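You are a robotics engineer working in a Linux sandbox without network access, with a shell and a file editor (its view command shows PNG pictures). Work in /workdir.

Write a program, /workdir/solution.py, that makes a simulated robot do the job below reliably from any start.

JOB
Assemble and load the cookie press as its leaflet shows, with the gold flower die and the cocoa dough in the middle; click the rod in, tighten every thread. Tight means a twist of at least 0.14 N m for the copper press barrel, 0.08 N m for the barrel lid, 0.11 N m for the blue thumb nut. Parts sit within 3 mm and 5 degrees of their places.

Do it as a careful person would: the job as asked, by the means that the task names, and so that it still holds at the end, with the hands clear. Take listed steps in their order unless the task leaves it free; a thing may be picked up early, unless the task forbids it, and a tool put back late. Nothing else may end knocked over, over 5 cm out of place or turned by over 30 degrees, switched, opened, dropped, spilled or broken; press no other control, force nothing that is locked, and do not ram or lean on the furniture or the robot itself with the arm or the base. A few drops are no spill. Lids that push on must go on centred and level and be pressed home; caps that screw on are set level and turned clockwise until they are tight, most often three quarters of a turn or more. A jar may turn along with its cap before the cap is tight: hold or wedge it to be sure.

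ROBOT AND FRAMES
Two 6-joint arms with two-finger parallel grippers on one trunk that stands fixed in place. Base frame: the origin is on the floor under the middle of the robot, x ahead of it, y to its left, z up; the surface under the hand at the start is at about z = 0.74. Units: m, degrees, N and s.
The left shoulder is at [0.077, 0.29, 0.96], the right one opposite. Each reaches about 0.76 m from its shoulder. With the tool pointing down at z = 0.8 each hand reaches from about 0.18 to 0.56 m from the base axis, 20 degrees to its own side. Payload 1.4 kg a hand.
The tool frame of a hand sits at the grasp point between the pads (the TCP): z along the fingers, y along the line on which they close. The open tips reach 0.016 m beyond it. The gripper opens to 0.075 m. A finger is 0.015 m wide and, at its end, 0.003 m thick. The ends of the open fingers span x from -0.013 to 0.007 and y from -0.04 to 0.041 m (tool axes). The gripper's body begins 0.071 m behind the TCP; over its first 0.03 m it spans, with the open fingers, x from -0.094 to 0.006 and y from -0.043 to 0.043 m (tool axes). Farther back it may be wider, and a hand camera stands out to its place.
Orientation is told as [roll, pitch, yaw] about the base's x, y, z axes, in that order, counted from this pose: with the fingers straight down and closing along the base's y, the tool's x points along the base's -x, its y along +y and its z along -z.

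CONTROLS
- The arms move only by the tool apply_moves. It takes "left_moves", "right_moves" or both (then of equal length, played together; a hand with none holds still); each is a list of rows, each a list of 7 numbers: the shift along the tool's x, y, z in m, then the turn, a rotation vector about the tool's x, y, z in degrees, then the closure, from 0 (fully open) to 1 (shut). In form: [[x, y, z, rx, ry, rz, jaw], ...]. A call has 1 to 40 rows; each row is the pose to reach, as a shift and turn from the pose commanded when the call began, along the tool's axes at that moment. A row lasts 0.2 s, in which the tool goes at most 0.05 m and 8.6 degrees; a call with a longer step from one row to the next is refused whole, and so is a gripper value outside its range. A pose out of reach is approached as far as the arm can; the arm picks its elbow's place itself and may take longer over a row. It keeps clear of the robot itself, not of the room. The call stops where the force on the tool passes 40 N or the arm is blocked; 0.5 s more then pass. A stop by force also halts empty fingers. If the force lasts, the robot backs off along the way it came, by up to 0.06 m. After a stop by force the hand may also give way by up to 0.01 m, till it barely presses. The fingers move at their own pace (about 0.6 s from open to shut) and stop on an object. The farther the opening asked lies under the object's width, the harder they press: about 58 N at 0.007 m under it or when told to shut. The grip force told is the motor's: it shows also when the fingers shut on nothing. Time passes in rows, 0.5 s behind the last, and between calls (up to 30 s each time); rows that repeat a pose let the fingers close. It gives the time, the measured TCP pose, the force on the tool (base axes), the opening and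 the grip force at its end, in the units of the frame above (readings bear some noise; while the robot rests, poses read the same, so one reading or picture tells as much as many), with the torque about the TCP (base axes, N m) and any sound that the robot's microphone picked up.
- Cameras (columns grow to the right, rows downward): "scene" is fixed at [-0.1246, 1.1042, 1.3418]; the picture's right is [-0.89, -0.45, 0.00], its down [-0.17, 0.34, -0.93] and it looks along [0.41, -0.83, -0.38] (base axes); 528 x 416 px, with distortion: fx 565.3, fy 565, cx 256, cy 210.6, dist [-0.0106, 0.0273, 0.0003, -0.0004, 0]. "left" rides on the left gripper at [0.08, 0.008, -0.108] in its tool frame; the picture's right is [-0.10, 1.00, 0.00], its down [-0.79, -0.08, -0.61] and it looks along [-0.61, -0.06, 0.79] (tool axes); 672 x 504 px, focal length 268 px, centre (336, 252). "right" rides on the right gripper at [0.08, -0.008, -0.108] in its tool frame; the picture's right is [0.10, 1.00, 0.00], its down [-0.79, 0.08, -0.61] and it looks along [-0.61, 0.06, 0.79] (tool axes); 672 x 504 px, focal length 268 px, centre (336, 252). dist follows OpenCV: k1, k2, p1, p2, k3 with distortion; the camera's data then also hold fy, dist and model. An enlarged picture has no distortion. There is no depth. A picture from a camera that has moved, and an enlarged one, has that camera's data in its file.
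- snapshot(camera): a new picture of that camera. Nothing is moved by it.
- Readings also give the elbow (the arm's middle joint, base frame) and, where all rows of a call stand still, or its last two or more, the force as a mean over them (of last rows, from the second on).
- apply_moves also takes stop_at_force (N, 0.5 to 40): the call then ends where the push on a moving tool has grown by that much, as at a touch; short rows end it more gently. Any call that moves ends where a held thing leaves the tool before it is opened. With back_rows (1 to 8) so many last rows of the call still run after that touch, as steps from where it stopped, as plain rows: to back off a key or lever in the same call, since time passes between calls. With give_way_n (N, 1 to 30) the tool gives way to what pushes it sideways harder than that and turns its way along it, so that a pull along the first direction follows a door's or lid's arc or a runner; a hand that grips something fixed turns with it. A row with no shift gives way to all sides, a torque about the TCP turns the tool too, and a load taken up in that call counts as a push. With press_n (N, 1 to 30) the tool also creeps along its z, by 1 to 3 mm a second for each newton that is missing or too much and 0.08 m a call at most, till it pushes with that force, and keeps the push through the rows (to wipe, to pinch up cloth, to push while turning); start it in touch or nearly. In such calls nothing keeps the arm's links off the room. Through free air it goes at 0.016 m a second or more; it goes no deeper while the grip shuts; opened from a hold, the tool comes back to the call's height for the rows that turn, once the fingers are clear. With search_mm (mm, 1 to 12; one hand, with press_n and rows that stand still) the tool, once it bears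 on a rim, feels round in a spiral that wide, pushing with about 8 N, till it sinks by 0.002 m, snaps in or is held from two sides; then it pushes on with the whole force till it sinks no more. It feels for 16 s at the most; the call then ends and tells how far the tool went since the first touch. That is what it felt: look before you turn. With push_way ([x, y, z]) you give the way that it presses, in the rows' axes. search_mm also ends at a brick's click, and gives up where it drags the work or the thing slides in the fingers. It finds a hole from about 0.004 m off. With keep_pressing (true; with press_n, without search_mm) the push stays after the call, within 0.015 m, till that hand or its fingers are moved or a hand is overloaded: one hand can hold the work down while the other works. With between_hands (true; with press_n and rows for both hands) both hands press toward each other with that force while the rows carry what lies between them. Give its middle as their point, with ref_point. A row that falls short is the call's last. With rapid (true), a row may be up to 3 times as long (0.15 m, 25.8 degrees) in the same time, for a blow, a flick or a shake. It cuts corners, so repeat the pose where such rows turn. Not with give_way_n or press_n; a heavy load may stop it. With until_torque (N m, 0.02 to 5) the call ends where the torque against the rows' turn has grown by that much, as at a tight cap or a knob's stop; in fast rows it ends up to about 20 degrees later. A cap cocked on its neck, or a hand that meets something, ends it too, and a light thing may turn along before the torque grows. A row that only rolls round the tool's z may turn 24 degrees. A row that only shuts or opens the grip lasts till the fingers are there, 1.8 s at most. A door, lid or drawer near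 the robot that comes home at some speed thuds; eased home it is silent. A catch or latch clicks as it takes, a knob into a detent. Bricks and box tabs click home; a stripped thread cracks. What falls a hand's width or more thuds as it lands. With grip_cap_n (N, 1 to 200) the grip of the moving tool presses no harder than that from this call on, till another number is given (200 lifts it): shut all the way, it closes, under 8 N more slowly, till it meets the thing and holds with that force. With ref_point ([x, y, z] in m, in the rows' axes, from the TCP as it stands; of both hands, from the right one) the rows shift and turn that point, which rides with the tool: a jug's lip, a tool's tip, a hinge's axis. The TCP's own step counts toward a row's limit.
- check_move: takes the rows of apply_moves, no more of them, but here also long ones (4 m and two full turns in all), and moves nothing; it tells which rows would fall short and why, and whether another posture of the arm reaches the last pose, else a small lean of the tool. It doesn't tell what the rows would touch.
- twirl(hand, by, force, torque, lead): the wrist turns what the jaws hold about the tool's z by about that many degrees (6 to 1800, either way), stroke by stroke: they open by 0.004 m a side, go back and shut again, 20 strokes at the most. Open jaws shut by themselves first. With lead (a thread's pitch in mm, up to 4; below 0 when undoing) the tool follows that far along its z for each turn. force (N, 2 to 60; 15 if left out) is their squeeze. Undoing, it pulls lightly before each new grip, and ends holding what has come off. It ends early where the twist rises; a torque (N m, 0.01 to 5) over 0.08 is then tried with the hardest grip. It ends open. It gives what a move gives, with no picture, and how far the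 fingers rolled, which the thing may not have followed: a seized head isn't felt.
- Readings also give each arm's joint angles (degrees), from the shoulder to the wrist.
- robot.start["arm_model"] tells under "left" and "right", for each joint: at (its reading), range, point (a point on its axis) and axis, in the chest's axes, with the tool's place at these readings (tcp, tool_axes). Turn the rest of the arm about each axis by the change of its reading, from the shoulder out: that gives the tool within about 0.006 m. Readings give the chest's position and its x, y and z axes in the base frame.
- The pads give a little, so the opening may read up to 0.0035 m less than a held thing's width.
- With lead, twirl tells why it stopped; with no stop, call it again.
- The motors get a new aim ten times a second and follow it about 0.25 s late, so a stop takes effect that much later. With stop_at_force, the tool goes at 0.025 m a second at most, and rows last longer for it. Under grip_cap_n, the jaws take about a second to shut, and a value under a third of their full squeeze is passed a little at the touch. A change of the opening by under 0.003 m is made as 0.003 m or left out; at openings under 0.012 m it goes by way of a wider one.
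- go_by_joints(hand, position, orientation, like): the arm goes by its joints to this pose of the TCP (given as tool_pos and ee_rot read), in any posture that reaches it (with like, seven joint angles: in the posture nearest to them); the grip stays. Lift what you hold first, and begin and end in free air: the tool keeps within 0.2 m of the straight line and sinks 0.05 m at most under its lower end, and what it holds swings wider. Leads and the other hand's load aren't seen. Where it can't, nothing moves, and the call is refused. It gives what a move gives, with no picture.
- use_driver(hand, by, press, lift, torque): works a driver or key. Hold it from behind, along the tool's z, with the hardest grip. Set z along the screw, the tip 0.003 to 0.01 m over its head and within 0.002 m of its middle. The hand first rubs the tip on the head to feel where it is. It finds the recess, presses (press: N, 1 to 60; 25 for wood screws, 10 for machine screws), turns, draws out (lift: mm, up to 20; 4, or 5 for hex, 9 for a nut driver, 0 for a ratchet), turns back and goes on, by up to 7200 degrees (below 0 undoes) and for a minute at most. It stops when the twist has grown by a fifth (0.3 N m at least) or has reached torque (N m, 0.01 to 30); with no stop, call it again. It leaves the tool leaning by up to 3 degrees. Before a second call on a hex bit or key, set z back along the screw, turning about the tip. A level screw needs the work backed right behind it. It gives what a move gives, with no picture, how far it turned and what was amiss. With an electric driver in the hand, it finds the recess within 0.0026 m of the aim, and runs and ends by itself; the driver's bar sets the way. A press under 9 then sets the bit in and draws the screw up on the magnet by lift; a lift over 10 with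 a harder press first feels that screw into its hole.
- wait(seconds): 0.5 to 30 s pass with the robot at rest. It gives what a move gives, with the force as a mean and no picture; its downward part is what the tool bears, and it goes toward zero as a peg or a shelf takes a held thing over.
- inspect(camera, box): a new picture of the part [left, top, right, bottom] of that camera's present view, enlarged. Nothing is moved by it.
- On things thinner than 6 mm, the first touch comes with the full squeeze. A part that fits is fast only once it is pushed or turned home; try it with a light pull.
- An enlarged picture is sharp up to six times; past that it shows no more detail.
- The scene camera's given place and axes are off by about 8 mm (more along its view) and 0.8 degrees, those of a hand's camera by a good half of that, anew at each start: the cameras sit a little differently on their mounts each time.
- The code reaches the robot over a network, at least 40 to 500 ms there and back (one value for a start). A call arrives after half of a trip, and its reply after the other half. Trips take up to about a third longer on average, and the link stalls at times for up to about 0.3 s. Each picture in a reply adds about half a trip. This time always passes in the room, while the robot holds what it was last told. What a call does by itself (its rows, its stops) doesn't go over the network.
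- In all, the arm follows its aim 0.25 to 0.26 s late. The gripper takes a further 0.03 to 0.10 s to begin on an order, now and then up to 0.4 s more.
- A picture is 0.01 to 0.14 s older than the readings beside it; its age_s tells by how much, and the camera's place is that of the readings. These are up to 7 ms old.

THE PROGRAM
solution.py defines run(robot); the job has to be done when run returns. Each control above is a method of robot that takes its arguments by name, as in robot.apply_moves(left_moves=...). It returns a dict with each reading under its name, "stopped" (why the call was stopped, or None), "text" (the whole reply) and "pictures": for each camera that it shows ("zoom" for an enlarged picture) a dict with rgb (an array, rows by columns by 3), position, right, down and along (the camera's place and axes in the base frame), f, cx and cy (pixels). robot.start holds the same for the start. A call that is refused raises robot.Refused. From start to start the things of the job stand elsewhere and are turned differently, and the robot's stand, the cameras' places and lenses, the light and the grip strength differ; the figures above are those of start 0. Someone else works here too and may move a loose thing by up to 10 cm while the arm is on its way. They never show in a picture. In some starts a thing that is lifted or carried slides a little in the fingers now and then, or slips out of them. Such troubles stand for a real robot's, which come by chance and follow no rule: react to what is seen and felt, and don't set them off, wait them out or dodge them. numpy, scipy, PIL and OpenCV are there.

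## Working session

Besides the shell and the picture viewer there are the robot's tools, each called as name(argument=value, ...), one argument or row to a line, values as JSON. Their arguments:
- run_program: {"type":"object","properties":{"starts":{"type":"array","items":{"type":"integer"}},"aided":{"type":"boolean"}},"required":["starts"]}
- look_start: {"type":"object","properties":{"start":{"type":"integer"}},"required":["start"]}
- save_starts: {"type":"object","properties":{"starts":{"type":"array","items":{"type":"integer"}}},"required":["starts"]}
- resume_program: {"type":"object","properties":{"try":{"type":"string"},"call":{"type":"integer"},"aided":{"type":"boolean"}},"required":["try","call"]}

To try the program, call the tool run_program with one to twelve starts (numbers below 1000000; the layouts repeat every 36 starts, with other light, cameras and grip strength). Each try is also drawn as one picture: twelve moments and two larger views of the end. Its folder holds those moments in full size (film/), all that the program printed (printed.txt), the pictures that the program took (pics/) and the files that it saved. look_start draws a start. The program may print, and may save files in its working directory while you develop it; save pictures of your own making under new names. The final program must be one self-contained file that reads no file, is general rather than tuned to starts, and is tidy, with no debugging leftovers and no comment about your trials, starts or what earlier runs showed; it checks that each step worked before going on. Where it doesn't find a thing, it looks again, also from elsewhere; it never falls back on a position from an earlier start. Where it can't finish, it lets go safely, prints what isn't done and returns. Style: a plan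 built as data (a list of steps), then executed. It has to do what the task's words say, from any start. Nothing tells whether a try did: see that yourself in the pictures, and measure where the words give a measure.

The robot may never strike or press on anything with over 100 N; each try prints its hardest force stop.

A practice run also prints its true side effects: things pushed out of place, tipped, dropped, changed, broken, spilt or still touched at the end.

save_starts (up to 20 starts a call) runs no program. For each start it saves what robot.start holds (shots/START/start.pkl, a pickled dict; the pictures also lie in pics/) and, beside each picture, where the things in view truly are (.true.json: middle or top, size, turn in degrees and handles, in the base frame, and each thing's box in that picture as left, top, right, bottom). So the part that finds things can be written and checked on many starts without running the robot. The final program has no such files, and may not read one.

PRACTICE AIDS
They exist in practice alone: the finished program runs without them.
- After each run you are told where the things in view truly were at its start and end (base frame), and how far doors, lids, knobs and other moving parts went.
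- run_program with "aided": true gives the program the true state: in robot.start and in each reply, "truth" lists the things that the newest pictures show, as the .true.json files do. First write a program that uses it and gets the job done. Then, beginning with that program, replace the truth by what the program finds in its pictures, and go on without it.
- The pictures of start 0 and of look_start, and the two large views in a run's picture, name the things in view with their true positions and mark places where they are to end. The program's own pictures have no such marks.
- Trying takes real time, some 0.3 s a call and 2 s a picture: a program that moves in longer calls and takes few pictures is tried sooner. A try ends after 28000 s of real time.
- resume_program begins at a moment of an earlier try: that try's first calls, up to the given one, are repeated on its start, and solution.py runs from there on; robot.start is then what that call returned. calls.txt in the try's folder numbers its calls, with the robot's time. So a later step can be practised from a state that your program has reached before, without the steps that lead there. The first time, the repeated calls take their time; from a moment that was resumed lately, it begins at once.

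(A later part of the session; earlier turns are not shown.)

```bash
cd /workdir && wc -l src/*.py && cat src/job.py
```

```text
   332 src/arm.py
   290 src/edges.py
   192 src/eyes.py
   182 src/geom.py
   336 src/hands.py
   589 src/job.py
   125 src/parts.py
   230 src/planner.py
    44 src/shapes.py
   108 src/sight.py
   252 src/world.py
  2680 total


# --- The job ----------------------------------------------------------------------------------------------------------

PLAN = [
    ("survey", "table"),
    ("stand", "foot"),
    ("insert", "die"),
    ("insert", "barrel"),
    ("screw", "barrel"),
    ("insert", "honey"),
    ("insert", "cocoa"),
    ("insert", "honey"),
    ("insert", "piston"),
    ("insert", "rod"),
    ("click", "rod"),
    ("insert", "lid"),
    ("screw", "lid"),
    ("inspect", "rod"),
    ("insert", "handle"),
    ("insert", "nut"),
    ("screw", "nut"),
    ("leave", "press"),
]
ATTEMPTS = 10
DOUGH_BED, DOUGH_STEP, ROD_LENGTH = 0.02, 0.0294, 0.094
# Where the hands meet to turn a die over, and the die's pose when turned over.
MEETING, DIE_OVER = np.array([0.4, 0, 0.97]), pose(0.0078 * UP, rot([math.pi, 0, 0]))
# The point of the palm that taps the rod, the jaws' opening meanwhile, its height before and how deep it is aimed.
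PALM_POINT, TAP_OPENING, TAP_FROM = np.array([-0.06, 0, -0.0645]), 0.038, 0.07
TAP_DEPTHS = 0.03, 0.031, 0.032, 0.033, 0.034
# The handle's play on the square, to either side (degrees), and the twist from which the nut clamps it.
PLAY, CLAMPED = 6.5, 0.15
# How far ahead and aside a part is aimed, one after the other, until it goes in.
AIMS = np.array([(0.3, 0), (1.2, 0), (-0.7, 0), (2, 0), (0.6, 0.8), (0.6, -0.8), (-1.5, 0)]) * 0.0013


def across(tool, ahead, aside):
    """A level shift: square to the line on which the fingers close, and along it."""
    return ahead * np.cross(tool[:3, 1], UP) + aside * tool[:3, 1]


class Job:
    """The steps of the plan. Each can be begun again after trouble."""

    def __init__(self, robot):
        self.world = World(robot)
        self.eyes, self.planner, self.hands = Eyes(self.world), Planner(self.world), Hands(self.world)
        self.worker, self.foot, self.part, self.lost, self.levels = None, None, None, None, {}
        self.holds, self.square = 0, None

    def do(self, action, name):
        """Do one step of the plan, recovering and beginning it again after trouble."""
        trouble = self.part = None
        for _ in range(ATTEMPTS):
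            if self.world.heard("crash"):
                raise Trouble("something has broken")
            try:
                if trouble:
                    self.recover(trouble)
                return getattr(self, action)(name)
            except (Trouble, self.world.robot.Refused) as error:
                print(f"{action} {name}: {error}")
                trouble = error
        raise trouble

    def loose(self, name):
        """The part of that name that is still to be put into the press."""
        unused = (thing for thing in self.world.things if thing.name == name and thing not in self.world.pressed)
        self.part = self.part or next(unused)
        return self.part

    def survey(self, _):
        """Look over the table with both hands' cameras; again from other postures if something is missing."""
        pictures = []
        for arm in self.world.arms:
            at_start = self.world.robot.start["pictures"][arm.side]
            if arm.mount is arm.told_mount and not arm.find_mount(arm.adopt(at_start)):
                arm.find_mount(arm.picture())
        for arm in self.world.arms[::-1]:
            pictures += self.eyes.look_round(arm, SURVEY[arm.side])
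        missing = self.eyes.take_stock(pictures)
        if missing:
            for arm in self.world.arms[::-1]:
                pictures += self.eyes.look_round(arm, np.array(SURVEY[arm.side]) + [10, -3, 6, -6, 0, -20])
            missing = self.eyes.take_stock(pictures)
        if missing:
            raise Trouble("not found: " + ", ".join(missing))

    def carrier(self, thing):
        return next((arm for arm in self.world.arms if arm.held is thing), None)

    def put_aside(self, thing, move):
        if not np.isfinite(move.cost):
            self.make_room(thing)
            raise Lost(thing, "where a hand can get at it")
        self.hands.take(thing, move)
        self.hands.set_down(move.arm, move.end)

    def make_room(self, thing):
        """Clear away a loose part that is too near a thing for a hand to get at it."""
        for other in self.world.loose_round(thing, 0.04):
            move = self.planner.way_off(other, self.worker)
            if np.isfinite(move.cost):
                return self.put_aside(other, move)
        if thing.name == "die":
            self.draw_out(thing)

    def stand(self, name):
        """Put the foot where one hand can work from above and the other reach in from the side."""
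        world, planner = self.world, self.planner
        self.foot, world.pressed = world.named(name), []
        self.worker, in_the_way = planner.choose_site()
        for thing in in_the_way:
            self.put_aside(thing, planner.way_off(thing, self.worker))
        if np.linalg.norm((self.foot.T[:3, 3] - planner.site)[:2]) > 0.012:
            ends = planner.each_arm(planner.handling, self.foot, pose(planner.site))
            move = planner.best_move(self.foot, planner.each_arm(planner.handling, self.foot, self.foot.T), ends)
            if not np.isfinite(move.cost):
                self.put_aside(self.foot, planner.detour(self.foot, self.worker, ends))
                move = planner.best_move(self.foot, planner.each_arm(planner.handling, self.foot, self.foot.T), ends)
            self.put_aside(self.foot, move)
        world.pressed = [self.foot]

    def entries(self, thing):
        """Poses in which a part can go into the press.

        The handle has to fit the square, and leave the rod free to be held."""
        entry = pose(apply(self.foot.T, PARTS[thing.name].entry * UP))
        if thing.name != "handle":
            return entry @ TURNS
        yaws = azimuth(self.world.named("rod").T[:3, 0]) + np.arange(0, 360, 90)
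        costs = self.planner.hold(self.worker, self.foot.T[:3, 3], yaws)[0]
        return spun(entry, yaws[costs <= costs.min() + 1])

    def fetch(self, thing):
        """Take a part in a grasp in which it can go into the press, by way of a free spot if that is easier."""
        planner = self.planner
        ends = planner.each_arm(planner.fitting, thing, self.entries(thing))
        for last in (False, True):
            move = planner.best_move(thing, planner.each_arm(planner.handling, thing, thing.T), ends)
            direct = last or move.cost < 7 or thing.name == "rod"
            aside = Move(np.inf) if direct else planner.detour(thing, self.worker, ends)
            if np.isfinite(move.cost) and move.cost <= aside.cost:
                return self.hands.take(thing, move)
            self.put_aside(thing, aside)

    def turn_over(self, giver):
        """Pass a die that is held upside down to the other hand, which takes it from the other face."""
        die, taker, part, planner = giver.held, self.world.other(giver), PARTS["die"], self.planner
        facing = spun(pose(MEETING), (-40, -20, 0, 20, 40)) @ pose(axes=rot([-giver.sign * math.pi / 2, 0, 0]))
        poses = np.vstack(facing[:, None] @ TURNS)
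        grasps = spun(DIE_OVER, (90, -90))[:, None] @ part.grasps
        down = np.min([planner.handling(taker, die, lie)[0] for lie in planner.lies(die, self.worker)], 0)
        costs = (planner.awkwardness(giver, poses @ inv(die.grip), 0, part.width) + 3 * down[:, None]
                 + planner.awkwardness(taker, poses @ grasps[:, :, None], 0, part.opening))
        if not np.isfinite(costs.min()):
            raise Trouble("the die cannot be turned over as it is held")
        way, lean, turn = np.unravel_index(costs.argmin(), costs.shape)
        self.hands.approach(giver, poses[turn] @ inv(die.grip), 0)
        self.hands.feel(giver)
        self.hands.take_over(taker, grasps[way, lean])
        die.grip = die.grip @ DIE_OVER

    def line_up(self, arm, thing):
        """Look at the press past the held part. Gives the part's poses at its entry and where it is let go."""
        world, hands, part = self.world, self.hands, PARTS[thing.name]
        ends = self.entries(thing)
        over = max(world.top() - ends[0, 2, 3], 0) + 0.008
        tools = ends @ inv(thing.grip)
        costs = self.planner.awkwardness(arm, tools, over, arm.width, [thing] + world.pressed)
        ahead, aside, higher = part.view
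        views = np.array([[shifted(tool, (over + up * higher) * UP + across(tool, ahead, side * aside))
                           for up in (1, 0) for side in (1, -1)] for tool in tools])
        looking = self.planner.awkwardness(arm, views, 0, arm.width, [thing] + world.pressed)
        costs = costs[:, None] + 0.3 * looking + [0, 0, 2, 2]
        if not np.isfinite(costs.min()):
            raise Trouble(f"the {thing.name} cannot be put in as it is held")
        best = np.unravel_index(costs.argmin(), costs.shape)
        hands.approach(arm, views[best], 0)
        hands.feel(arm)
        if thing.name in ("die", "lid", "handle", "nut") and fingertips(inv(thing.grip)) < part.tip - 0.0045:
            raise Trouble(f"the {thing.name} sits too deep in the fingers")
        hands.spot(arm, self.foot, least=0.3)
        axes, target = ends[best[0], :3, :3], self.foot
        if thing.name in ("rod", "lid", "handle", "nut"):
            target = world.named("piston" if thing.name == "rod" else "rod")
            hands.spot(arm, target, LEANING, 0.25)
        if thing.name == "handle":
            self.read_square(arm, target)
            axes = rot(UP * wrap(angle_about(UP, axes[:, 0], target.T[:3, 0]), math.pi / 2)) @ axes
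        level = apply(inv(target.T), self.foot.T[:3, 3])[2]
        entry = pose(apply(target.T, (level + max(part.entry, 0.21 * (thing.name == "lid"))) * UP), axes)
        entry[2, 3] = self.foot.T[2, 3] + part.entry
        base = self.foot if thing.name == "lid" else target
        x, y, _ = apply(base.T, (part.release[0] + (base is target) * level) * UP)
        end = pose([x, y, self.foot.T[2, 3] + part.release[0]], axes)
        arm.slide(shifted(entry, over * UP) @ inv(thing.grip), speed=0.012)
        return entry, end

    def read_square(self, arm, rod):
        """Measure how the square on the rod is turned."""
        picture = self.hands.close_up(arm, Thing("square", rod.T, [SQUARE]), 0.012)
        spread = [0.0003] * 3 + [0.002, 0.002, 0.2]
        fits = [self.world.find(picture, rod, spread, guess=rod.T @ turn, count=1, only=[SQUARE]) for turn in TURNS[:6]]
        fit = max(filter(None, fits), key=lambda fit: fit.support, default=None)
        if fit:
            rod.T = pose(rod.T[:3, 3], fit.T[:3, :3])

    def insert(self, name):
        """Put a part into the press."""
        world, hands, part = self.world, self.hands, PARTS[name]
        thing = self.loose(name)
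        if thing in world.pressed:
            return
        if not self.carrier(thing):
            self.fetch(thing)
        arm = self.carrier(thing)
        if name == "die" and hands.upside_down(arm):
            self.turn_over(arm)
            raise Trouble("the die lay upside down and has to be taken anew")
        for ahead, aside in AIMS:
            end = self.offer(arm, -ahead if name == "nut" else ahead, aside)
            if self.entered(arm):
                break
            hands.rise(arm, world.top() + 0.008 - world.pose_of(thing)[2, 3])
        else:
            raise Trouble(f"the {name} does not go in")
        hands.let_go(arm, 0.03 if name == "piston" else min(part.opening + 0.006, 0.075))
        thing.T = pose([*end[:2, 3], self.foot.T[2, 3] + self.rest_height(thing)], end[:3, :3])
        lowest = apply(arm.tool, [0, 0, 0.016])[2]
        hands.rise(arm, max(world.top(), thing.corners()[:, 2].max()) + 0.012 - lowest)
        if not self.seated(thing, arm):
            raise Lost(thing, "in its place")

    def offer(self, arm, ahead, aside):
        """Centre the held part over the press by sight, a little ahead and aside, and lower it. Gives its goal."""
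        hands, thing = self.hands, arm.held
        entry, end = self.line_up(arm, thing)
        shift = across(arm.tool, ahead, aside)
        hands.bring(arm, shifted(entry, shift + 0.003 * UP))
        for _ in range(3):
            shift += hands.sight(arm)
            miss = (self.world.pose_of(thing) - shifted(entry, shift))[:3, 3]
            if np.linalg.norm(miss * [1, 1, 0.3]) < 0.0008:
                break
            hands.bring(arm, shifted(entry, shift), 0.0006)
        step = 0.002 if thing.name in ("rod", "handle", "nut") else 0.003
        hands.lower(arm, shifted(entry, shift), shifted(end, shift), step)
        return end

    def entered(self, arm):
        """Whether the held part is far enough in to be let go.

        The foot's mouth is shallow, so there it has to look centred too. Dough that meets the rim swings unfelt."""
        name, shallow = arm.held.name, arm.held.name in ("die", "barrel")
        if shallow:
            self.hands.sight(arm)
        elif PARTS[name].force is None:
            self.hands.feel(arm)
            if tilt(self.world.pose_of(arm.held)) > 8:
                raise Trouble("the dough has caught on the barrel's rim")
        at = (self.world.pose_of(arm.held) - self.foot.T)[:3, 3]
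        if at[2] < PARTS[name].release[1] and not (shallow and np.linalg.norm(at[:2]) > 0.002):
            return True
        return name in THREADS and self.caught(arm)

    def seated(self, thing, arm=None):
        return self.in_place(thing, arm) or thing.name == "die" and self.prod(thing)

    def point_at(self, point, ignore):
        """Bring the shut fingers of a hand over a point. Gives the arm, and its pose with their tips there."""
        tools = np.vstack(pose(point) @ TURNS @ top_grasps(0, (0, 20, 34))[:, None])
        costs = np.array(self.planner.each_arm(self.planner.awkwardness, tools, 0.03, 0, ignore))
        if not np.isfinite(costs.min()):
            raise Trouble("neither hand can reach the die")
        which, best = np.unravel_index(costs.argmin(), costs.shape)
        self.hands.approach(self.world.arms[which], tools[best], 0.035, 0.001)
        return self.world.arms[which], tools[best]

    def draw_out(self, die):
        """Pull, with a fingertip in it, a die that lies too close to something to be taken."""
        place = np.r_[die.middle()[:2], TABLE + 0.008]
        arm, tool = self.point_at(place, [die, self.world.named("die holder")])
        way = self.planner.free_way(arm, die, 0.045)
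        arm.slide(tool, speed=0.003)
        arm.slide(shifted(tool, way - 0.004 * UP), speed=0.004)
        self.hands.rise(arm, 0.04)

    def prod(self, die):
        """Push down, with the shut fingers, a die that hangs aslant in the foot. Tells whether it is in place then."""
        hands = self.hands
        arm, tool = self.point_at(apply(self.foot.T, PARTS["die"].rest * UP), [die, self.foot])
< truncated lines 306-309 >
...hifted(tool, self.foot.T[:3, 3]), speed=0.003)
        hands.rise(arm, 0.03)
        return self.in_place(die)

    def caught(self, arm):
        """Lift a little to see if the held part's thread has taken, so that the press comes along; then set it back."""
        world, hands, foot = self.world, self.hands, self.foot
        low, before = world.pose_of(arm.held), arm.tool
        hands.rise(arm, 0.012)
        lifted = arm.tool
        if arm.held.name == "barrel":
            arm.slide(shifted(lifted, self.planner.free_way(arm, foot, 0.028)))
        picture = hands.close_up(arm, foot, 0.02)
        guesses = foot.T, arm.tool @ inv(before) @ foot.T
        fits = [hands.find_press(picture, T, NEARBY * [0.8, 0.8, 0.6, 3, 3, 1]) for T in guesses]
        left, carried = [fit.merit if fit else 0 for fit in fits]
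        arm.slide(lifted)
        if carried < max(left, 0.3):
            return False
        hands.lower(arm, world.pose_of(arm.held), shifted(low, -0.005 * UP), 0.003)
        return True

    def rest_height(self, thing):
        doughs = sum(PARTS[other.name].force is None for other in self.world.pressed)
        return PARTS[thing.name].rest or DOUGH_BED + DOUGH_STEP * doughs

    def peer(self, aside, turn):
        """Bring the working hand's camera over the press, at a distance from its axis."""
        arm, axis = self.worker, self.foot.T[:3, 3] * [1, 1, 0]
        yaws = azimuth(axis - arm.base) + turn + np.arange(-30, 31, 15)
        height = (self.world.top() + 0.035) * UP
        tools = np.array([pose(axis + (0.08 - aside) * heading(yaw) + height, hand_axes(yaw, -lean))
                          for yaw in yaws for lean in (0, 15, 30)])
        costs = self.planner.awkwardness(arm, tools, 0, 0.075)
        if np.isfinite(costs.min()):
            self.hands.approach(arm, tools[costs.argmin()], 0, 0.075)
        return arm

    def in_place(self, thing, arm=None):
        """Look, if need be from several sides, whether a part lies where it should in the press.

        If so, it counts as a part of the press from now on."""
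        world, brittle, before = self.world, PARTS[thing.name].force is None, thing.T
        world.pressed.append(thing)
        height = self.rest_height(thing) - DOUGH_STEP * brittle
        thing.T = upright(before, apply(self.foot.T, height * UP))
        views = [(0.012, 0), (0.012, 60), (0.012, -60)] if brittle else [(0.07, 0), (0.07, 70), (0.05, -70)]
        for view in ([None] if arm and not brittle else []) + views:
            eye = self.peer(*view) if view else arm
            try:
                self.hands.spot(eye, self.foot, least=0.3)
                self.hands.spot(eye, thing, PERCHED, 0.5 if brittle else 0.35)
            except Lost:
                continue
            at = inv(self.foot.T) @ thing.T
            play, lean = (0.008, 9) if brittle else (0.0045, 4.5)
            if abs(at[2, 3] - height) < play and np.linalg.norm(at[:2, 3]) < 0.004 and tilt(at) < lean:
                return True
        world.pressed.remove(thing)
        return False

    def click(self, name):
        """Tap the rod home briskly with the palm: a push, or a tap so weak that it lingers, would crush the dough."""
        world, hands, arm = self.world, self.hands, self.worker
        rod = world.named(name)
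        if not world.heard("snap"):
            tools = pose(apply(rod.T, ROD_LENGTH * UP)) @ TURNS @ pose(axes=FINGERS_DOWN) @ pose(-PALM_POINT)
            costs = self.planner.awkwardness(arm, tools, TAP_FROM, TAP_OPENING, world.pressed)
            if not np.isfinite(costs.min()):
                raise Trouble("the hand cannot get over the rod")
            hands.approach(arm, tools[costs.argmin()], TAP_FROM, TAP_OPENING)
            hands.spot(arm, self.foot, least=0.3)
            hands.spot(arm, rod, PERCHED, 0.3)
            x, y, _ = apply(rod.T, ROD_LENGTH * UP)
            touch = pose([x, y, self.foot.T[2, 3] + PARTS[name].rest + ROD_LENGTH], tools[costs.argmin(), :3, :3])
            arm.slide(shifted(touch, TAP_FROM * UP) @ pose(-PALM_POINT), within=0.0015, point=PALM_POINT, rise=1)
            arm.relax()
            over = arm.chain.forward(arm.aim + arm.offsets)
            for depth in TAP_DEPTHS:
                arm.flick(shifted(over, -(TAP_FROM + depth) * UP))
                if arm.stopped or world.heard("snap") or world.heard("crash"):
                    break
            hands.rise(arm, max(touch[2, 3] + TAP_FROM - apply(arm.tool, PALM_POINT)[2], 0))
        if not world.heard("snap"):
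            raise Trouble("the rod did not click")
        rod.T = shifted(rod.T, -0.002 * UP)

    def inspect(self, name):
        """See how the square on the rod is turned, so that the handle can be taken to match."""
        arm, rod = self.peer(0.07, 0), self.world.named(name)
        self.hands.spot(arm, self.foot, least=0.3)
        self.hands.spot(arm, rod, LEANING, 0.25)
        self.read_square(arm, rod)

    def centre(self, handle, yaw):
        """Turn the handle to a yaw and leave it in the middle of its play: the rod follows only at the play's ends."""
        hands, arm, opening = self.hands, self.worker, PARTS["handle"].opening
        turn, grasp = wrap(yaw - azimuth(handle.T[:3, 0]), 180), pose([-0.042, 0, 0]) @ top_grasps(0, [0])[0]
        tools = spun(handle.T, (0, 180))[:, None] @ spun(np.eye(4), (0, turn - 14, turn + 11)) @ grasp
        costs = self.planner.awkwardness(arm, tools, 0.045, opening, self.world.pressed).sum(1)
        if not np.isfinite(costs.min()):
            raise Trouble("the hand cannot get over the handle")
        grasp = inv(handle.T) @ tools[costs.argmin(), 0]
        hands.approach(arm, handle.T @ grasp, 0.045, opening)
        hands.spot(arm, self.foot, least=0.3)
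        hands.lead(arm, handle, yaw)
        arm.slide(handle.T @ grasp, within=0.0015, point=PAD)
        arm.set_jaw(PARTS["handle"].width + 0.004)
        for past in (-PLAY - 2, PLAY, 0):
            hands.push_round(arm, handle, yaw + past)
        arm.set_jaw(opening + 0.01)
        hands.rise(arm, 0.045)

    def watch(self, twist):
        """Until the nut clamps it, the handle must not come round against the fingers, which would set it askew."""
        if twist > CLAMPED:
            self.square = None
        if self.square is not None and self.hands.lead(self.worker, self.world.named("handle"), self.square) > 11:
            raise Trouble("the rod slips in the fingers")

    def hold_rod(self):
        """Take hold of the rod under the handle with the other hand, so that it cannot turn with the nut.

        Should the rod slip as the nut gets tight, the handle comes round against the fingers and stops it."""
        world, hands, holder = self.world, self.hands, self.world.other(self.worker)
        handle = world.named("handle")
        (cost,), (tool,) = self.planner.hold(self.worker, self.foot.T[:3, 3], [azimuth(handle.T[:3, 0])])
        if not np.isfinite(cost):
            raise Trouble("the other hand cannot reach the rod")
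        self.holds += 1
        self.square = azimuth(tool[:3, 1]) if self.holds < 5 else None
        hold = shifted(tool, -self.foot.T[:3, 3])
        if self.square is not None:
            self.centre(handle, self.square)
        hands.approach(holder, tool @ pose([0, 0, -HOLD_WAY]), 0, PARTS["rod"].opening)
        for back, spread in ((0.025, 1.3 * ON_TABLE), (0, NEARBY)):
            hands.spot(holder, self.foot, spread, 0.3)
            holder.slide(shifted(hold, self.foot.T[:3, 3]) @ pose([0, 0, -back]), within=0.001 + back / 10, point=PAD)
        holder.anchored = True
        hands.shut(holder, world.named("rod"), FULL_GRIP)
        return holder.q

    def release_rod(self):
        holder = self.world.other(self.worker)
        if holder.anchored:
            holder.set_jaw(PARTS["rod"].opening)
            holder.slide(holder.tool @ pose([0, 0, -HOLD_WAY]))
            holder.anchored = False

    def screw(self, name):
        """Run a part down its thread stroke by stroke and tighten it, pushing so that the foot cannot turn along."""
        world, hands, arm = self.world, self.hands, self.worker
        thing, part, thread = world.named(name), PARTS[name], THREADS[name]
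        other = self.hold_rod() if name == "nut" else None
        yaws = self.planner.sweep(arm, thing, thing.T[:3, 3], other)
        if len(yaws) < 8:
            raise Trouble(f"there is no room to turn the {name}")
        grasps = spun(np.eye(4), yaws) @ thread.grasp
        tools = pose(thing.T[:3, 3] + 0.026 * UP) @ grasps
        best = self.planner.awkwardness(arm, tools, 0, part.opening, world.pressed).argmin()
        above, grasp = tools[best], grasps[best]
        hands.approach(arm, above, 0, part.opening)
        self.levels.setdefault(name, self.level(arm, thing))
        arm.slide(pose(thing.T[:3, 3]) @ grasp)
        self.tighten(arm, thing, yaws)
        hands.rise(arm, above[2, 3] - arm.tool[2, 3])
        arm.slide(above, speed=0.02)
        self.release_rod()
        if self.levels[name] - self.level(arm, thing) < part.rest - thread.seat - 0.0025:
            raise Trouble(f"the {name} is not screwed home")
        thing.T = self.foot.T @ pose(thread.seat * UP)
        if name != "nut":
            self.foot.body.append((thing.body[0][0], pose(thread.seat * UP)))
            world.things.remove(thing)
            world.pressed.remove(thing)

    def tighten(self, arm, thing, yaws):
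        """Turn in long strokes within a range of yaws, then in short steps until the twist is that of its thread."""
        hands, thread = self.hands, THREADS[thing.name]
        sweep, stiff, tight = yaws[0] - yaws[-1], False, False
        while not tight:
            left = 360 * thread.turns - 40 - thing.screwed
            if left < -400:
                raise Trouble(f"the {thing.name} does not get tight")
            freely = left > 20 and not stiff
            stroke = min(left if freely else 70, sweep)
            grip = hands.turn_to(arm, thing, yaws[0] - (sweep - stroke) / 2)
            if freely:
                angles = np.linspace(0, stroke, int(stroke / (45 if thread.push else 110)) + 2)[1:]
                stiff = hands.twist(arm, thing, grip, angles, thread.push, 0.6 * thread.twist) is not None
            else:
                angles = np.arange(5, stroke + 1, 5)
                twist = hands.twist(arm, thing, grip, angles, 1.3 * thread.push, thread.twist, self.watch)
                stiff, tight = False, twist is not None and twist > thread.twist
            arm.set_jaw(PARTS[thing.name].opening)

    def level(self, arm, thing):
        """Measure how high a part sits on the press."""
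        self.hands.spot(arm, self.foot, least=0.3)
        self.hands.spot(arm, thing, PERCHED, 0.3)
        return (inv(self.foot.T) @ thing.T)[2, 3]

    def leave(self, _):
        for arm in self.world.arms:
            self.world.park(arm)

    def recover(self, trouble):
        """Get the hands clear, look for what is lost, and put down what is held, to be taken anew."""
        world, hands = self.world, self.hands
        lost = self.lost = trouble.thing if isinstance(trouble, Lost) else self.lost
        for arm in sorted(world.arms, key=lambda arm: arm.anchored):
            if arm.anchored:
                self.release_rod()
                continue
            if arm.held and not hands.holds(arm):
                lost = self.lost = arm.held
                hands.let_go(arm, PARTS[lost.name].opening)
                lost.T = shifted(lost.T, (TABLE - lost.corners()[:, 2].min()) * UP)
            elif not arm.held and arm.jaw > 0.99:
                arm.set_jaw(min(arm.width + 0.016, 0.075))
            load = arm.held.corners(world.pose_of(arm.held))[:, 2] if arm.held else []
            low = min([apply(arm.tool, [0, 0, 0.016])[2], *load])
            near = world.pressed and np.linalg.norm((arm.tool - self.foot.T)[:2, 3]) < 0.07
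            if low < (world.top() + 0.008 if near else TABLE + 0.05):
                hands.rise(arm, (world.top() + 0.012 if near else TABLE + 0.055) - low)
        for arm in world.arms:
            if arm.held is lost is not None:
                self.release_unseen(arm)
        if lost:
            self.find_again(lost)
            self.lost = None
        for arm in world.arms:
            if arm.held and arm.held.name != "rod":
                self.put_back(arm)

    def release_unseen(self, arm):
        """Open the fingers on a part that no longer shows between them, low over a free spot in case it is there."""
        thing, last = arm.held, self.world.pose_of(arm.held)
        try:
            self.put_back(arm)
        except Lost:
            thing.T = shifted(last, (TABLE - last[2, 3]) * UP)
        if arm.held:
            self.hands.let_go(arm, PARTS[thing.name].opening)

    def put_back(self, arm):
        """Put the held part down on a free spot, if the hand can reach one."""
        thing = arm.held
        lies = np.array([T @ turn for T in self.planner.lies(thing, self.worker) for turn in TURNS])
        if not len(lies):
            return
        tools = lies @ inv(thing.grip)
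        lifts = overhang(tools)
        tools[:, 2, 3] += lifts
        costs = self.planner.awkwardness(arm, tools, PARTS[thing.name].rise, opening_for(thing)) + 500 * lifts
        if np.isfinite(costs.min()):
            self.hands.set_down(arm, lies[costs.argmin()])

    def find_again(self, thing):
        """Look for a part that was moved or has fallen; it may have fallen into its place."""
        world = self.world
        if thing in world.pressed:
            self.eyes.look_for(self.foot)
        elif thing is self.part and world.on_press(thing.middle(), 0.07) and self.seated(thing):
            return
        elif thing.name == "rod":
            holder = world.named("rod holder")
            if self.eyes.look_for(holder):
                thing.T = shifted(holder.T, 0.008 * UP)
        elif not self.eyes.look_for(thing) and not world.on_press(thing.middle()):
            raise Lost(thing, "to be seen anywhere")

    def give_up(self):
        """Leave nothing in the hands, and the hands clear."""
        self.lost = None
        for step in (lambda: self.recover(Trouble()), lambda: self.leave(None)):
            try:
                step()
            except Exception as error:
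                print(f"while letting go: {error}")


def run(robot):
    """Carry out the plan; where a step cannot be done, let go and tell what is left."""
    job = Job(robot)
    for count, (action, name) in enumerate(PLAN):
        try:
            job.do(action, name)
        except Exception as error:
            job.give_up()
            print(f"Stopped: {error}. Not done: " + ", ".join(" ".join(step) for step in PLAN[count:]))
            return
    print("The cookie press is assembled and loaded.")
```

```bash
cd /workdir && cat src/arm.py
```

```text
# --- One arm ----------------------------------------------------------------------------------------------------------

TABLE = 0.74
# The hand in its tool frame: solids that hide things from its camera, and balls (x, y, z, radius) that cover it.
FINGER = np.array([(6.5, 0, 15.7), (-4.6, 0, 15.8), (-16.9, 0, 2.2), (-34.6, 0, -24.9), (6.45, 2.5, 15.25),
                   (7.6, 6.6, -13.2), (9.3, 20, -49.7), (6.1, 1.7, 15.8), (7, 0, -50), (-50, 0, -50),
                   (-4.6, 2.5, 15.3), (-45, 18, -50)])
PALM = Block([(x, y, z) for x in (-94, 9) for y in (-50, 50) for z in (-62, -125)])
FINGER_BALLS = np.array([(5, 1.5, 14.5, 1.5), (-3, 1.5, 14.5, 1.5), (4.5, 2, 7, 2.5), (-9, 2, 7, 2), (4, 2.5, -2, 3),
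                         (-17, 2, -2, 2.5), (4, 3.5, -15, 4), (-12, 3.5, -15, 4), (-27, 3, -15, 4), (1, 7, -32, 7),
                         (-22, 7, -32, 7), (-44, 5, -32, 6), (-3, 11, -52, 11), (-35, 11, -52, 11), (-62, 8, -48, 9),
                         (-92, 8, -58, 9)]) / 1000
HAND_BALLS = np.array([(x, y, -86, 15) for x in (-9, -44, -79) for y in (-28, 0, 28)]
                      + [(-44, 0, -122, 32), (-44, 0, -160, 34), (15, 0, -118, 14), (50, 0, -122, 14),
                         (88, 0, -121, 24)]) / 1000
# For each joint: how far it trails its aim, how unevenly it starts, the least move worth making, and N m per radian.
FRICTION = np.radians([0.2, 0.8, 0.5, 0.2, 0.22, 0.22])
SCATTER = np.radians([0.06, 0.17, 0.3, 0.13, 0.05, 0.1])
SLACK = np.radians([0.12, 0, 0, 0, 0.2, 0.4])
STIFFNESS = np.array([80, 80, 80, 10, 10, 10])
FULL_GRIP = 200
ROW = 0.048, 8.4  # The longest shift and turn of a row.
FLICK = 0.14


class Trouble(Exception):
    """A step did not go as it should."""


class Lost(Trouble):
    """A thing is not where it should be."""

    def __init__(self, thing, where):
        super().__init__(f"the {thing.name} is not {where}")
        self.thing = thing


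class Arm:
    """One arm with its camera. Joint angles q and poses are true ones: the readings plus the offsets found."""

    def __init__(self, robot, side):
        start = robot.start
        self.robot, self.side = robot, side
        self.sign = 1 if side == "left" else -1
        chest = pose(start["chest position"], np.array(start["chest axes"]).T)
        self.chain = self.told = Chain(start["arm_model"][side], chest)
        self.base = self.chain.points[0] * [1, 1, 0]
        self.offsets, self.errors, self.heard = np.zeros(6), np.zeros(14), ""
        self.note(start)
        along, right = unit([-0.6095, -0.06 * self.sign, 0.7905]), unit([-0.098 * self.sign, 0.9952, 0])
        self.told_mount = camera_pose({"position": [0.0798, 0.008 * self.sign, -0.1077], "right": right,
                                       "down": np.cross(along, right), "along": along})
        self.mount = self.seen_mount = self.told_mount
        self.aim, self.adrift = self.reading, False
        self.friction, self.sag, self.way = FRICTION.copy(), np.zeros(6), np.zeros(6)
        self.doubt = np.array([np.diag([0.004, 0.25 * friction]) ** 2 for friction in FRICTION])
        self.jaw, self.held, self.strained, self.anchored = 0.0, None, False, False
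        self.fingers = [Block(FINGER * [1, s, 1]) for s in (-1, 1)]

    def note(self, reply):
        """Take over this arm's readings from a reply."""
        told = {key[len(self.side) + 1:]: value for key, value in reply.items() if key.startswith(self.side + "_")}
        self.reading = self.told.solve(pose(told["tool_pos"], hand_axes(*told["ee_rot"][::-1])))[0]
        self.width, self.squeeze = told["width"], told["grasp_force"]
        self.force, self.torque = np.array(told.get("mean force", told["ft_force"])), np.array(told["torque"])
        short = self.side + " hand out of reach" in reply["text"]
        self.stopped = reply["stopped"] or ("out of reach" if short else None)
        self.heard += " ".join(line for line in reply["text"].splitlines() if "heard" in line)

    @property
    def q(self):
        return self.reading + self.offsets

    @property
    def tool(self):
        return self.chain.forward(self.q)

    def hand_solids(self):
        tool = self.tool
        fingers = [(finger, tool @ pose([0, s * self.width / 2, 0])) for finger, s in zip(self.fingers, (-1, 1))]
        return fingers + [(PALM, tool)]

    def balls(self, q, width=None):
        """Centres [..., n, 3] and radii of balls that cover the hand, wrist and arm."""
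        links = self.chain.links(q)
        tool = links[..., 5, :, :] @ self.chain.tool
        half = np.array([0, (max(self.width, 0.0751 * (1 - self.jaw)) if width is None else width) / 2, 0, 0])
        hand = np.vstack([FINGER_BALLS + half, (FINGER_BALLS + half) * [1, -1, 1, 1], HAND_BALLS])
        centres = [carried(tool, hand[:, :3])]
        p = self.chain.points
        on_links = [(1, p[1:2] + np.outer([0.5, 0.75, 1], p[2] - p[1])),
                    (2, p[2:3] + np.outer([0.25, 0.5, 0.75, 1], p[3] - p[2])),
                    (3, np.array([p[4] + 0.02 * unit(p[4] - self.chain.wrist)]))]
        centres += [carried(links[..., link, :, :], points) for link, points in on_links]
        return np.concatenate(centres, -2), np.r_[hand[:, 3], np.full(8, 0.042)]

    def send(self, aims, **options):
        """Play commanded joint angles as rows."""
        aims, longer = np.clip(aims, self.told.low, self.told.high), 3 if options.get("rapid") else 1
        for _ in range(3):
            tools = self.chain.forward(np.vstack([self.aim, aims]))
            counts = [int(max(np.divide(gap(a, b), ROW)) / longer) + 1 for a, b in zip(tools, tools[1:])]
            starts = np.vstack([self.aim, aims])
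            aims = np.vstack([np.linspace(a, b, n + 1)[1:] for a, b, n in zip(starts, aims, counts)])
        for part in np.split(aims, range(40, len(aims), 40)):
            steps = inv(self.chain.forward(self.aim)) @ self.chain.forward(part)
            rows = np.c_[steps[:, :3, 3], np.degrees(rotvec(steps[:, :3, :3])), np.full(len(part), self.jaw)]
            self.note(self.robot.apply_moves(**{self.side + "_moves": rows.tolist()}, **options))
            self.aim = part[-1]
            if self.stopped:
                self.lose_aim()
                break

    def lose_aim(self):
        """After a stop, the pose that the robot counts its rows from is no longer known exactly."""
        self.aim, self.adrift, self.way = self.reading + self.sag, True, np.zeros(6)
        self.doubt[:, 0, 0] += 1e-4

    def regain_aim(self):
        """Make the commanded pose known again, by commanding the present one outright."""
        if self.adrift:
            T = self.told.forward(self.reading)
            position, orientation = T[:3, 3].tolist(), rpy(T[:3, :3]).tolist()
            self.note(self.robot.go_by_joints(hand=self.side, position=position, orientation=orientation))
            self.aim, self.adrift, self.sag, self.way = self.told.solve(T)[0], False, np.zeros(6), np.zeros(6)

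    def follow(self, path, speed, steady=False, learn=True, push=0.0, **options):
        """Move along joint angles at a speed in m a row.

        Each joint is led by its sag and friction, and by what it takes to push down with push N."""
        path = np.vstack([self.q, path])
        tools = self.chain.forward(path)
        shift = np.linalg.norm(np.diff(tools[:, :3, 3], axis=0), axis=1)
        turn = np.linalg.norm(rotvec(np.swapaxes(tools[:-1, :3, :3], 1, 2) @ tools[1:, :3, :3]), axis=1)
        turn = np.maximum(turn, np.abs(np.diff(path, axis=0)).max(1))
        turn_speed = min(0.4 if options.get("rapid") else 0.14 if steady else 0.1, 5 * speed)
        rows = np.r_[0, np.cumsum(np.maximum(shift / speed, turn / turn_speed) + 1e-9)]
        count = int(rows[-1] * (1 if steady else 1.5)) + (1 if steady else 2)
        share = np.arange(count + 1) / count
        share = share if steady else share ** 2 * (3 - 2 * share)
        goals = np.stack([np.interp(share * rows[-1], rows, joint) for joint in path.T], 1)
        aims, mark, way = [], goals[0], np.zeros(6)
        for goal in goals[1:]:
            moves = np.abs(goal - mark) > 5e-4
            way, mark = np.where(moves, np.sign(goal - mark), way), np.where(moves, goal, mark)
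            lead = self.sag + self.friction * way + (self.bearing(goal, push) if push else 0)
            aims.append(goal - self.offsets + lead)
        before, self.way, self.strained = self.reading, way, True
        self.send(np.array(aims), **options)
        self.doubt[:, 0, 0] += 1e-4 * shift.sum() + 1e-7
        if learn and not (self.stopped or options or push):
            surprise = np.clip(self.aim - self.reading - self.sag - self.friction * way, -0.02, 0.02)
            gone, sent = np.abs(self.reading - before), np.abs(mark - goals[0]) > 5e-4
            surprise = np.where(gone < 5e-4, np.abs(goals[-1] - goals[0]).clip(0, 0.003) * way, surprise)
            # A joint that creeps although it was to stay shows that its sag has changed.
            crept = ~sent & (gone > 0.0025)
            self.doubt[:, 0, 0] += crept * gone ** 2
            self.learn(surprise, sent | crept, 0.002 + 0.06 * speed)

    def learn(self, surprise, moved, noise):
        """A Kalman step for each joint's sag and friction, from how far it ended off its expected place."""
        effect = np.stack([moved, self.way * moved], 1)
        spread = np.einsum("jab,jb->ja", self.doubt, effect)
        gain = spread / (np.sum(spread * effect, 1) + noise ** 2)[:, None]
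        self.doubt -= gain[:, :, None] * spread[:, None]
        self.sag = np.clip(self.sag + gain[:, 0] * surprise, -0.04, 0.04)
        self.friction = np.clip(self.friction + gain[:, 1] * surprise, 0.3 * FRICTION, 2.5 * FRICTION)

    def line(self, goal, start=None):
        """Joint angles along the straight way to a pose."""
        start = self.tool if start is None else start
        shift, turn = gap(start, goal)
        count = int(max(shift / 0.004, turn / 2)) + 1
        path, room = self.chain.solve(np.array([between(start, goal, (k + 1) / count) for k in range(count)]))
        if room[-1] < -0.02:
            raise Trouble(f"the {self.side} arm cannot reach there")
        return path

    def slide(self, goal, within=None, point=(0, 0, 0), speed=0.008, rise=0.45):
        """Go straight to a pose.

        With within, correct until a point of the tool is that near; its height counts by the share rise."""

        def miss(q):
            tool = self.chain.forward(q)
            shift, turn = apply(goal, point) - apply(tool, point), rotvec(goal[:3, :3] @ tool[:3, :3].T)
            return np.r_[shift * [1, 1, rise], 0.04 * turn]

        if gap(self.tool, goal)[0] > 0.004 or gap(self.tool, goal)[1] > 1.5:
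            self.follow(self.line(goal), speed)
            self.expect_free()
        for attempt in range(8 if within else 0):
            if np.linalg.norm(miss(self.q)) < within * (1 + attempt / 6):
                break
            if attempt > 1 and np.linalg.norm(miss(self.q)) > 0.012:
                raise Trouble(f"the {self.side} hand does not get to its place")
            self.nudge(miss)

    def nudge(self, miss):
        """Correct a small miss, a function of the joint angles, with the joints that do it with the least scatter."""
        now = miss(self.q)
        J = np.array([(now - miss(self.q + 1e-4 * joint)) / 1e-4 for joint in np.eye(6)]).T
        choices = []
        for used in np.array(list(np.ndindex((2,) * 6))[1:]):
            step = np.linalg.lstsq(J * used, now, rcond=1e-6)[0] * used
            choices.append((np.sum((J @ step - now) ** 2) + np.sum((J * SCATTER * used) ** 2), step))
        self.follow([self.q + min(choices, key=lambda choice: choice[0])[1]], 0.01, steady=True)
        self.expect_free()

    def bearing(self, q, force):
        """How far each joint has to be aimed beyond its place for the tool to push down with a force."""
        heights = self.chain.forward(np.vstack([q, q + 1e-4 * np.eye(6)]))[:, 2, 3]
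        return -force * (heights[1:] - heights[0]) / 1e-4 / STIFFNESS

    def flick(self, bottom):
        """Aim steadily down to a pose and snatch the aim back, so that the hand turns round some 0.02 m short of it."""
        aims = np.array([shifted(bottom, share * FLICK * UP) for share in (1, 0.75, 0.5, 0.25, 0, 1)])
        path = np.clip(self.chain.solve(aims)[0], self.chain.low + 0.015, self.chain.high - 0.015)
        self.send(path - self.offsets, rapid=True)

    def expect_free(self):
        if self.stopped:
            raise Trouble(f"the {self.side} arm was stopped: {self.stopped}")

    def rest(self):
        """Take a fresh reading."""
        self.note(self.robot.wait(seconds=0.5))
        return self

    def relax(self):
        """Aim each joint at where it is, so that it rests in the middle of its friction."""
        if self.strained:
            self.follow([self.q], 0.01, steady=True)
            self.strained = False

    def spans(self, width, within):
        """Whether the opening is that of fingers whose pads press on something so wide."""
        return abs(self.width + 0.0015 - width) < within

    def open_on_the_way(self, opening):
        self.jaw = float(np.clip(1 - opening / 0.0751, 0, 1))

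    def set_jaw(self, opening, force=None):
        """Open to a width, or shut (opening 0) with a force."""
        self.relax()
        self.jaw = float(np.clip(1 - opening / 0.0751, 0, 1))
        self.doubt[:, 0, 0] += 1e-5
        self.send(np.array([self.aim] * 2), **({} if force is None else {"grip_cap_n": force}))

    def step_jaw(self, opening):
        self.jaw = 1 - opening / 0.0751
        self.send(np.array([self.aim]))

    def gauge(self, opening):
        """Go to about that opening and tell it more finely than it reads.

        The jaws move by whole millimetres, so how they round a half shows on which side of the reading they are."""
        self.set_jaw(opening + 0.0045, FULL_GRIP)
        asked = self.width - 0.0045
        self.step_jaw(asked)
        return asked + math.copysign(0.00039, self.width - asked)

    def pinch(self, width):
        """Hold something brittle with a few newtons: close to its width, and a little more if that is hardly felt.

        The jaws squeeze hard if their step ends short of what was asked, so a little less than the step is asked."""
        aim = width + 0.0001
        for _ in range(2):
            opening = self.gauge(width + 0.005)
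            aim = opening - math.floor((opening - aim + 0.001) * 1000) / 1000
            self.step_jaw(aim + 0.00027)
            if self.squeeze + self.rest().squeeze > 1.8:
                return
            aim -= 0.0005

    def picture(self, points=None):
        """A new picture, enlarged round the points if any are given; T is the camera's pose."""
        box = None
        if points is not None:
            seen = apply(inv(self.tool @ self.mount), points)
            pixels = 267.6 * seen[:, :2] / np.maximum(seen[:, 2:], 0.02) + [336, 252]
            low, high = np.clip(pixels.min(0), 0, [672, 504]), np.clip(pixels.max(0), 0, [672, 504])
            size = np.array([4, 3]) * int(np.clip(np.max((high - low) / [4, 3]) + 1, 28, 168))
            corner = np.clip((low + high - size) / 2, 0, [672, 504] - size).astype(int)
            box = [*corner.tolist(), *(corner + size).tolist()] if size[0] < 600 else None
        if box:
            data = self.robot.inspect(camera=self.side, box=box)["pictures"]["zoom"]
        else:
            data = self.robot.snapshot(camera=self.side)["pictures"][self.side]
        return self.adopt(data)

    def adopt(self, data):
        """A Picture of the camera's data, with its true pose and the hand that shows in it."""
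        self.reading = self.told.solve(camera_pose(data) @ inv(self.told_mount))[0]
        picture = Picture(data)
        picture.arm, picture.reading = self, self.reading
        self.place(picture)
        picture.hand = [(shape, inv(picture.T) @ T) for shape, T in self.hand_solids()]
        return picture

    def place(self, picture):
        picture.T, picture.maps = self.chain.forward(picture.reading + self.offsets) @ self.mount, {}

    def corrected(self, errors):
        """Joint offsets, kinematics and camera mount for errors of the joints (6), stand (5) and camera aim (3)."""
        foot = pose(self.told.points[0])
        stand = foot @ pose(errors[6:9], rot([*errors[9:11], 0])) @ inv(foot)
        chain = self.told.moved(stand)
        chain.low, chain.high = chain.low + errors[:6], chain.high + errors[:6]
        return errors[:6], chain, pose(axes=rot(errors[11:])) @ self.seen_mount

    def find_mount(self, picture):
        """Place the camera on the hand by the edges of the open fingers."""
        body = []
        for s in (-1, 1):
            v = FINGER * [1, s, 1] + [0, s * self.width * 500, 0]
            edges = (0, 1), (1, 2), (2, 3), (4, 5), (5, 6)
            lines = [(0.9 * v[a] + 0.1 * v[b], 0.1 * v[a] + 0.9 * v[b]) for a, b in edges]
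            body.append((Lines(v, lines + [(v[7] - [0, 0.4, 0], v[7] + [0, 0.4, 0])]), np.eye(4)))
        guess = inv(self.told_mount)
        fit = locate(picture, body, guess, pose(axes=guess[:3, :3]), [0.005] * 3 + [0.008] * 3)
        if fit is None or fit.support < 0.5:
            return False
        self.mount = self.seen_mount = inv(fit.T)
        return True


def camera_pose(data):
    u, _, v = np.linalg.svd(np.array([data["right"], data["down"], data["along"]]).T)
    return pose(data["position"], u @ v)
```

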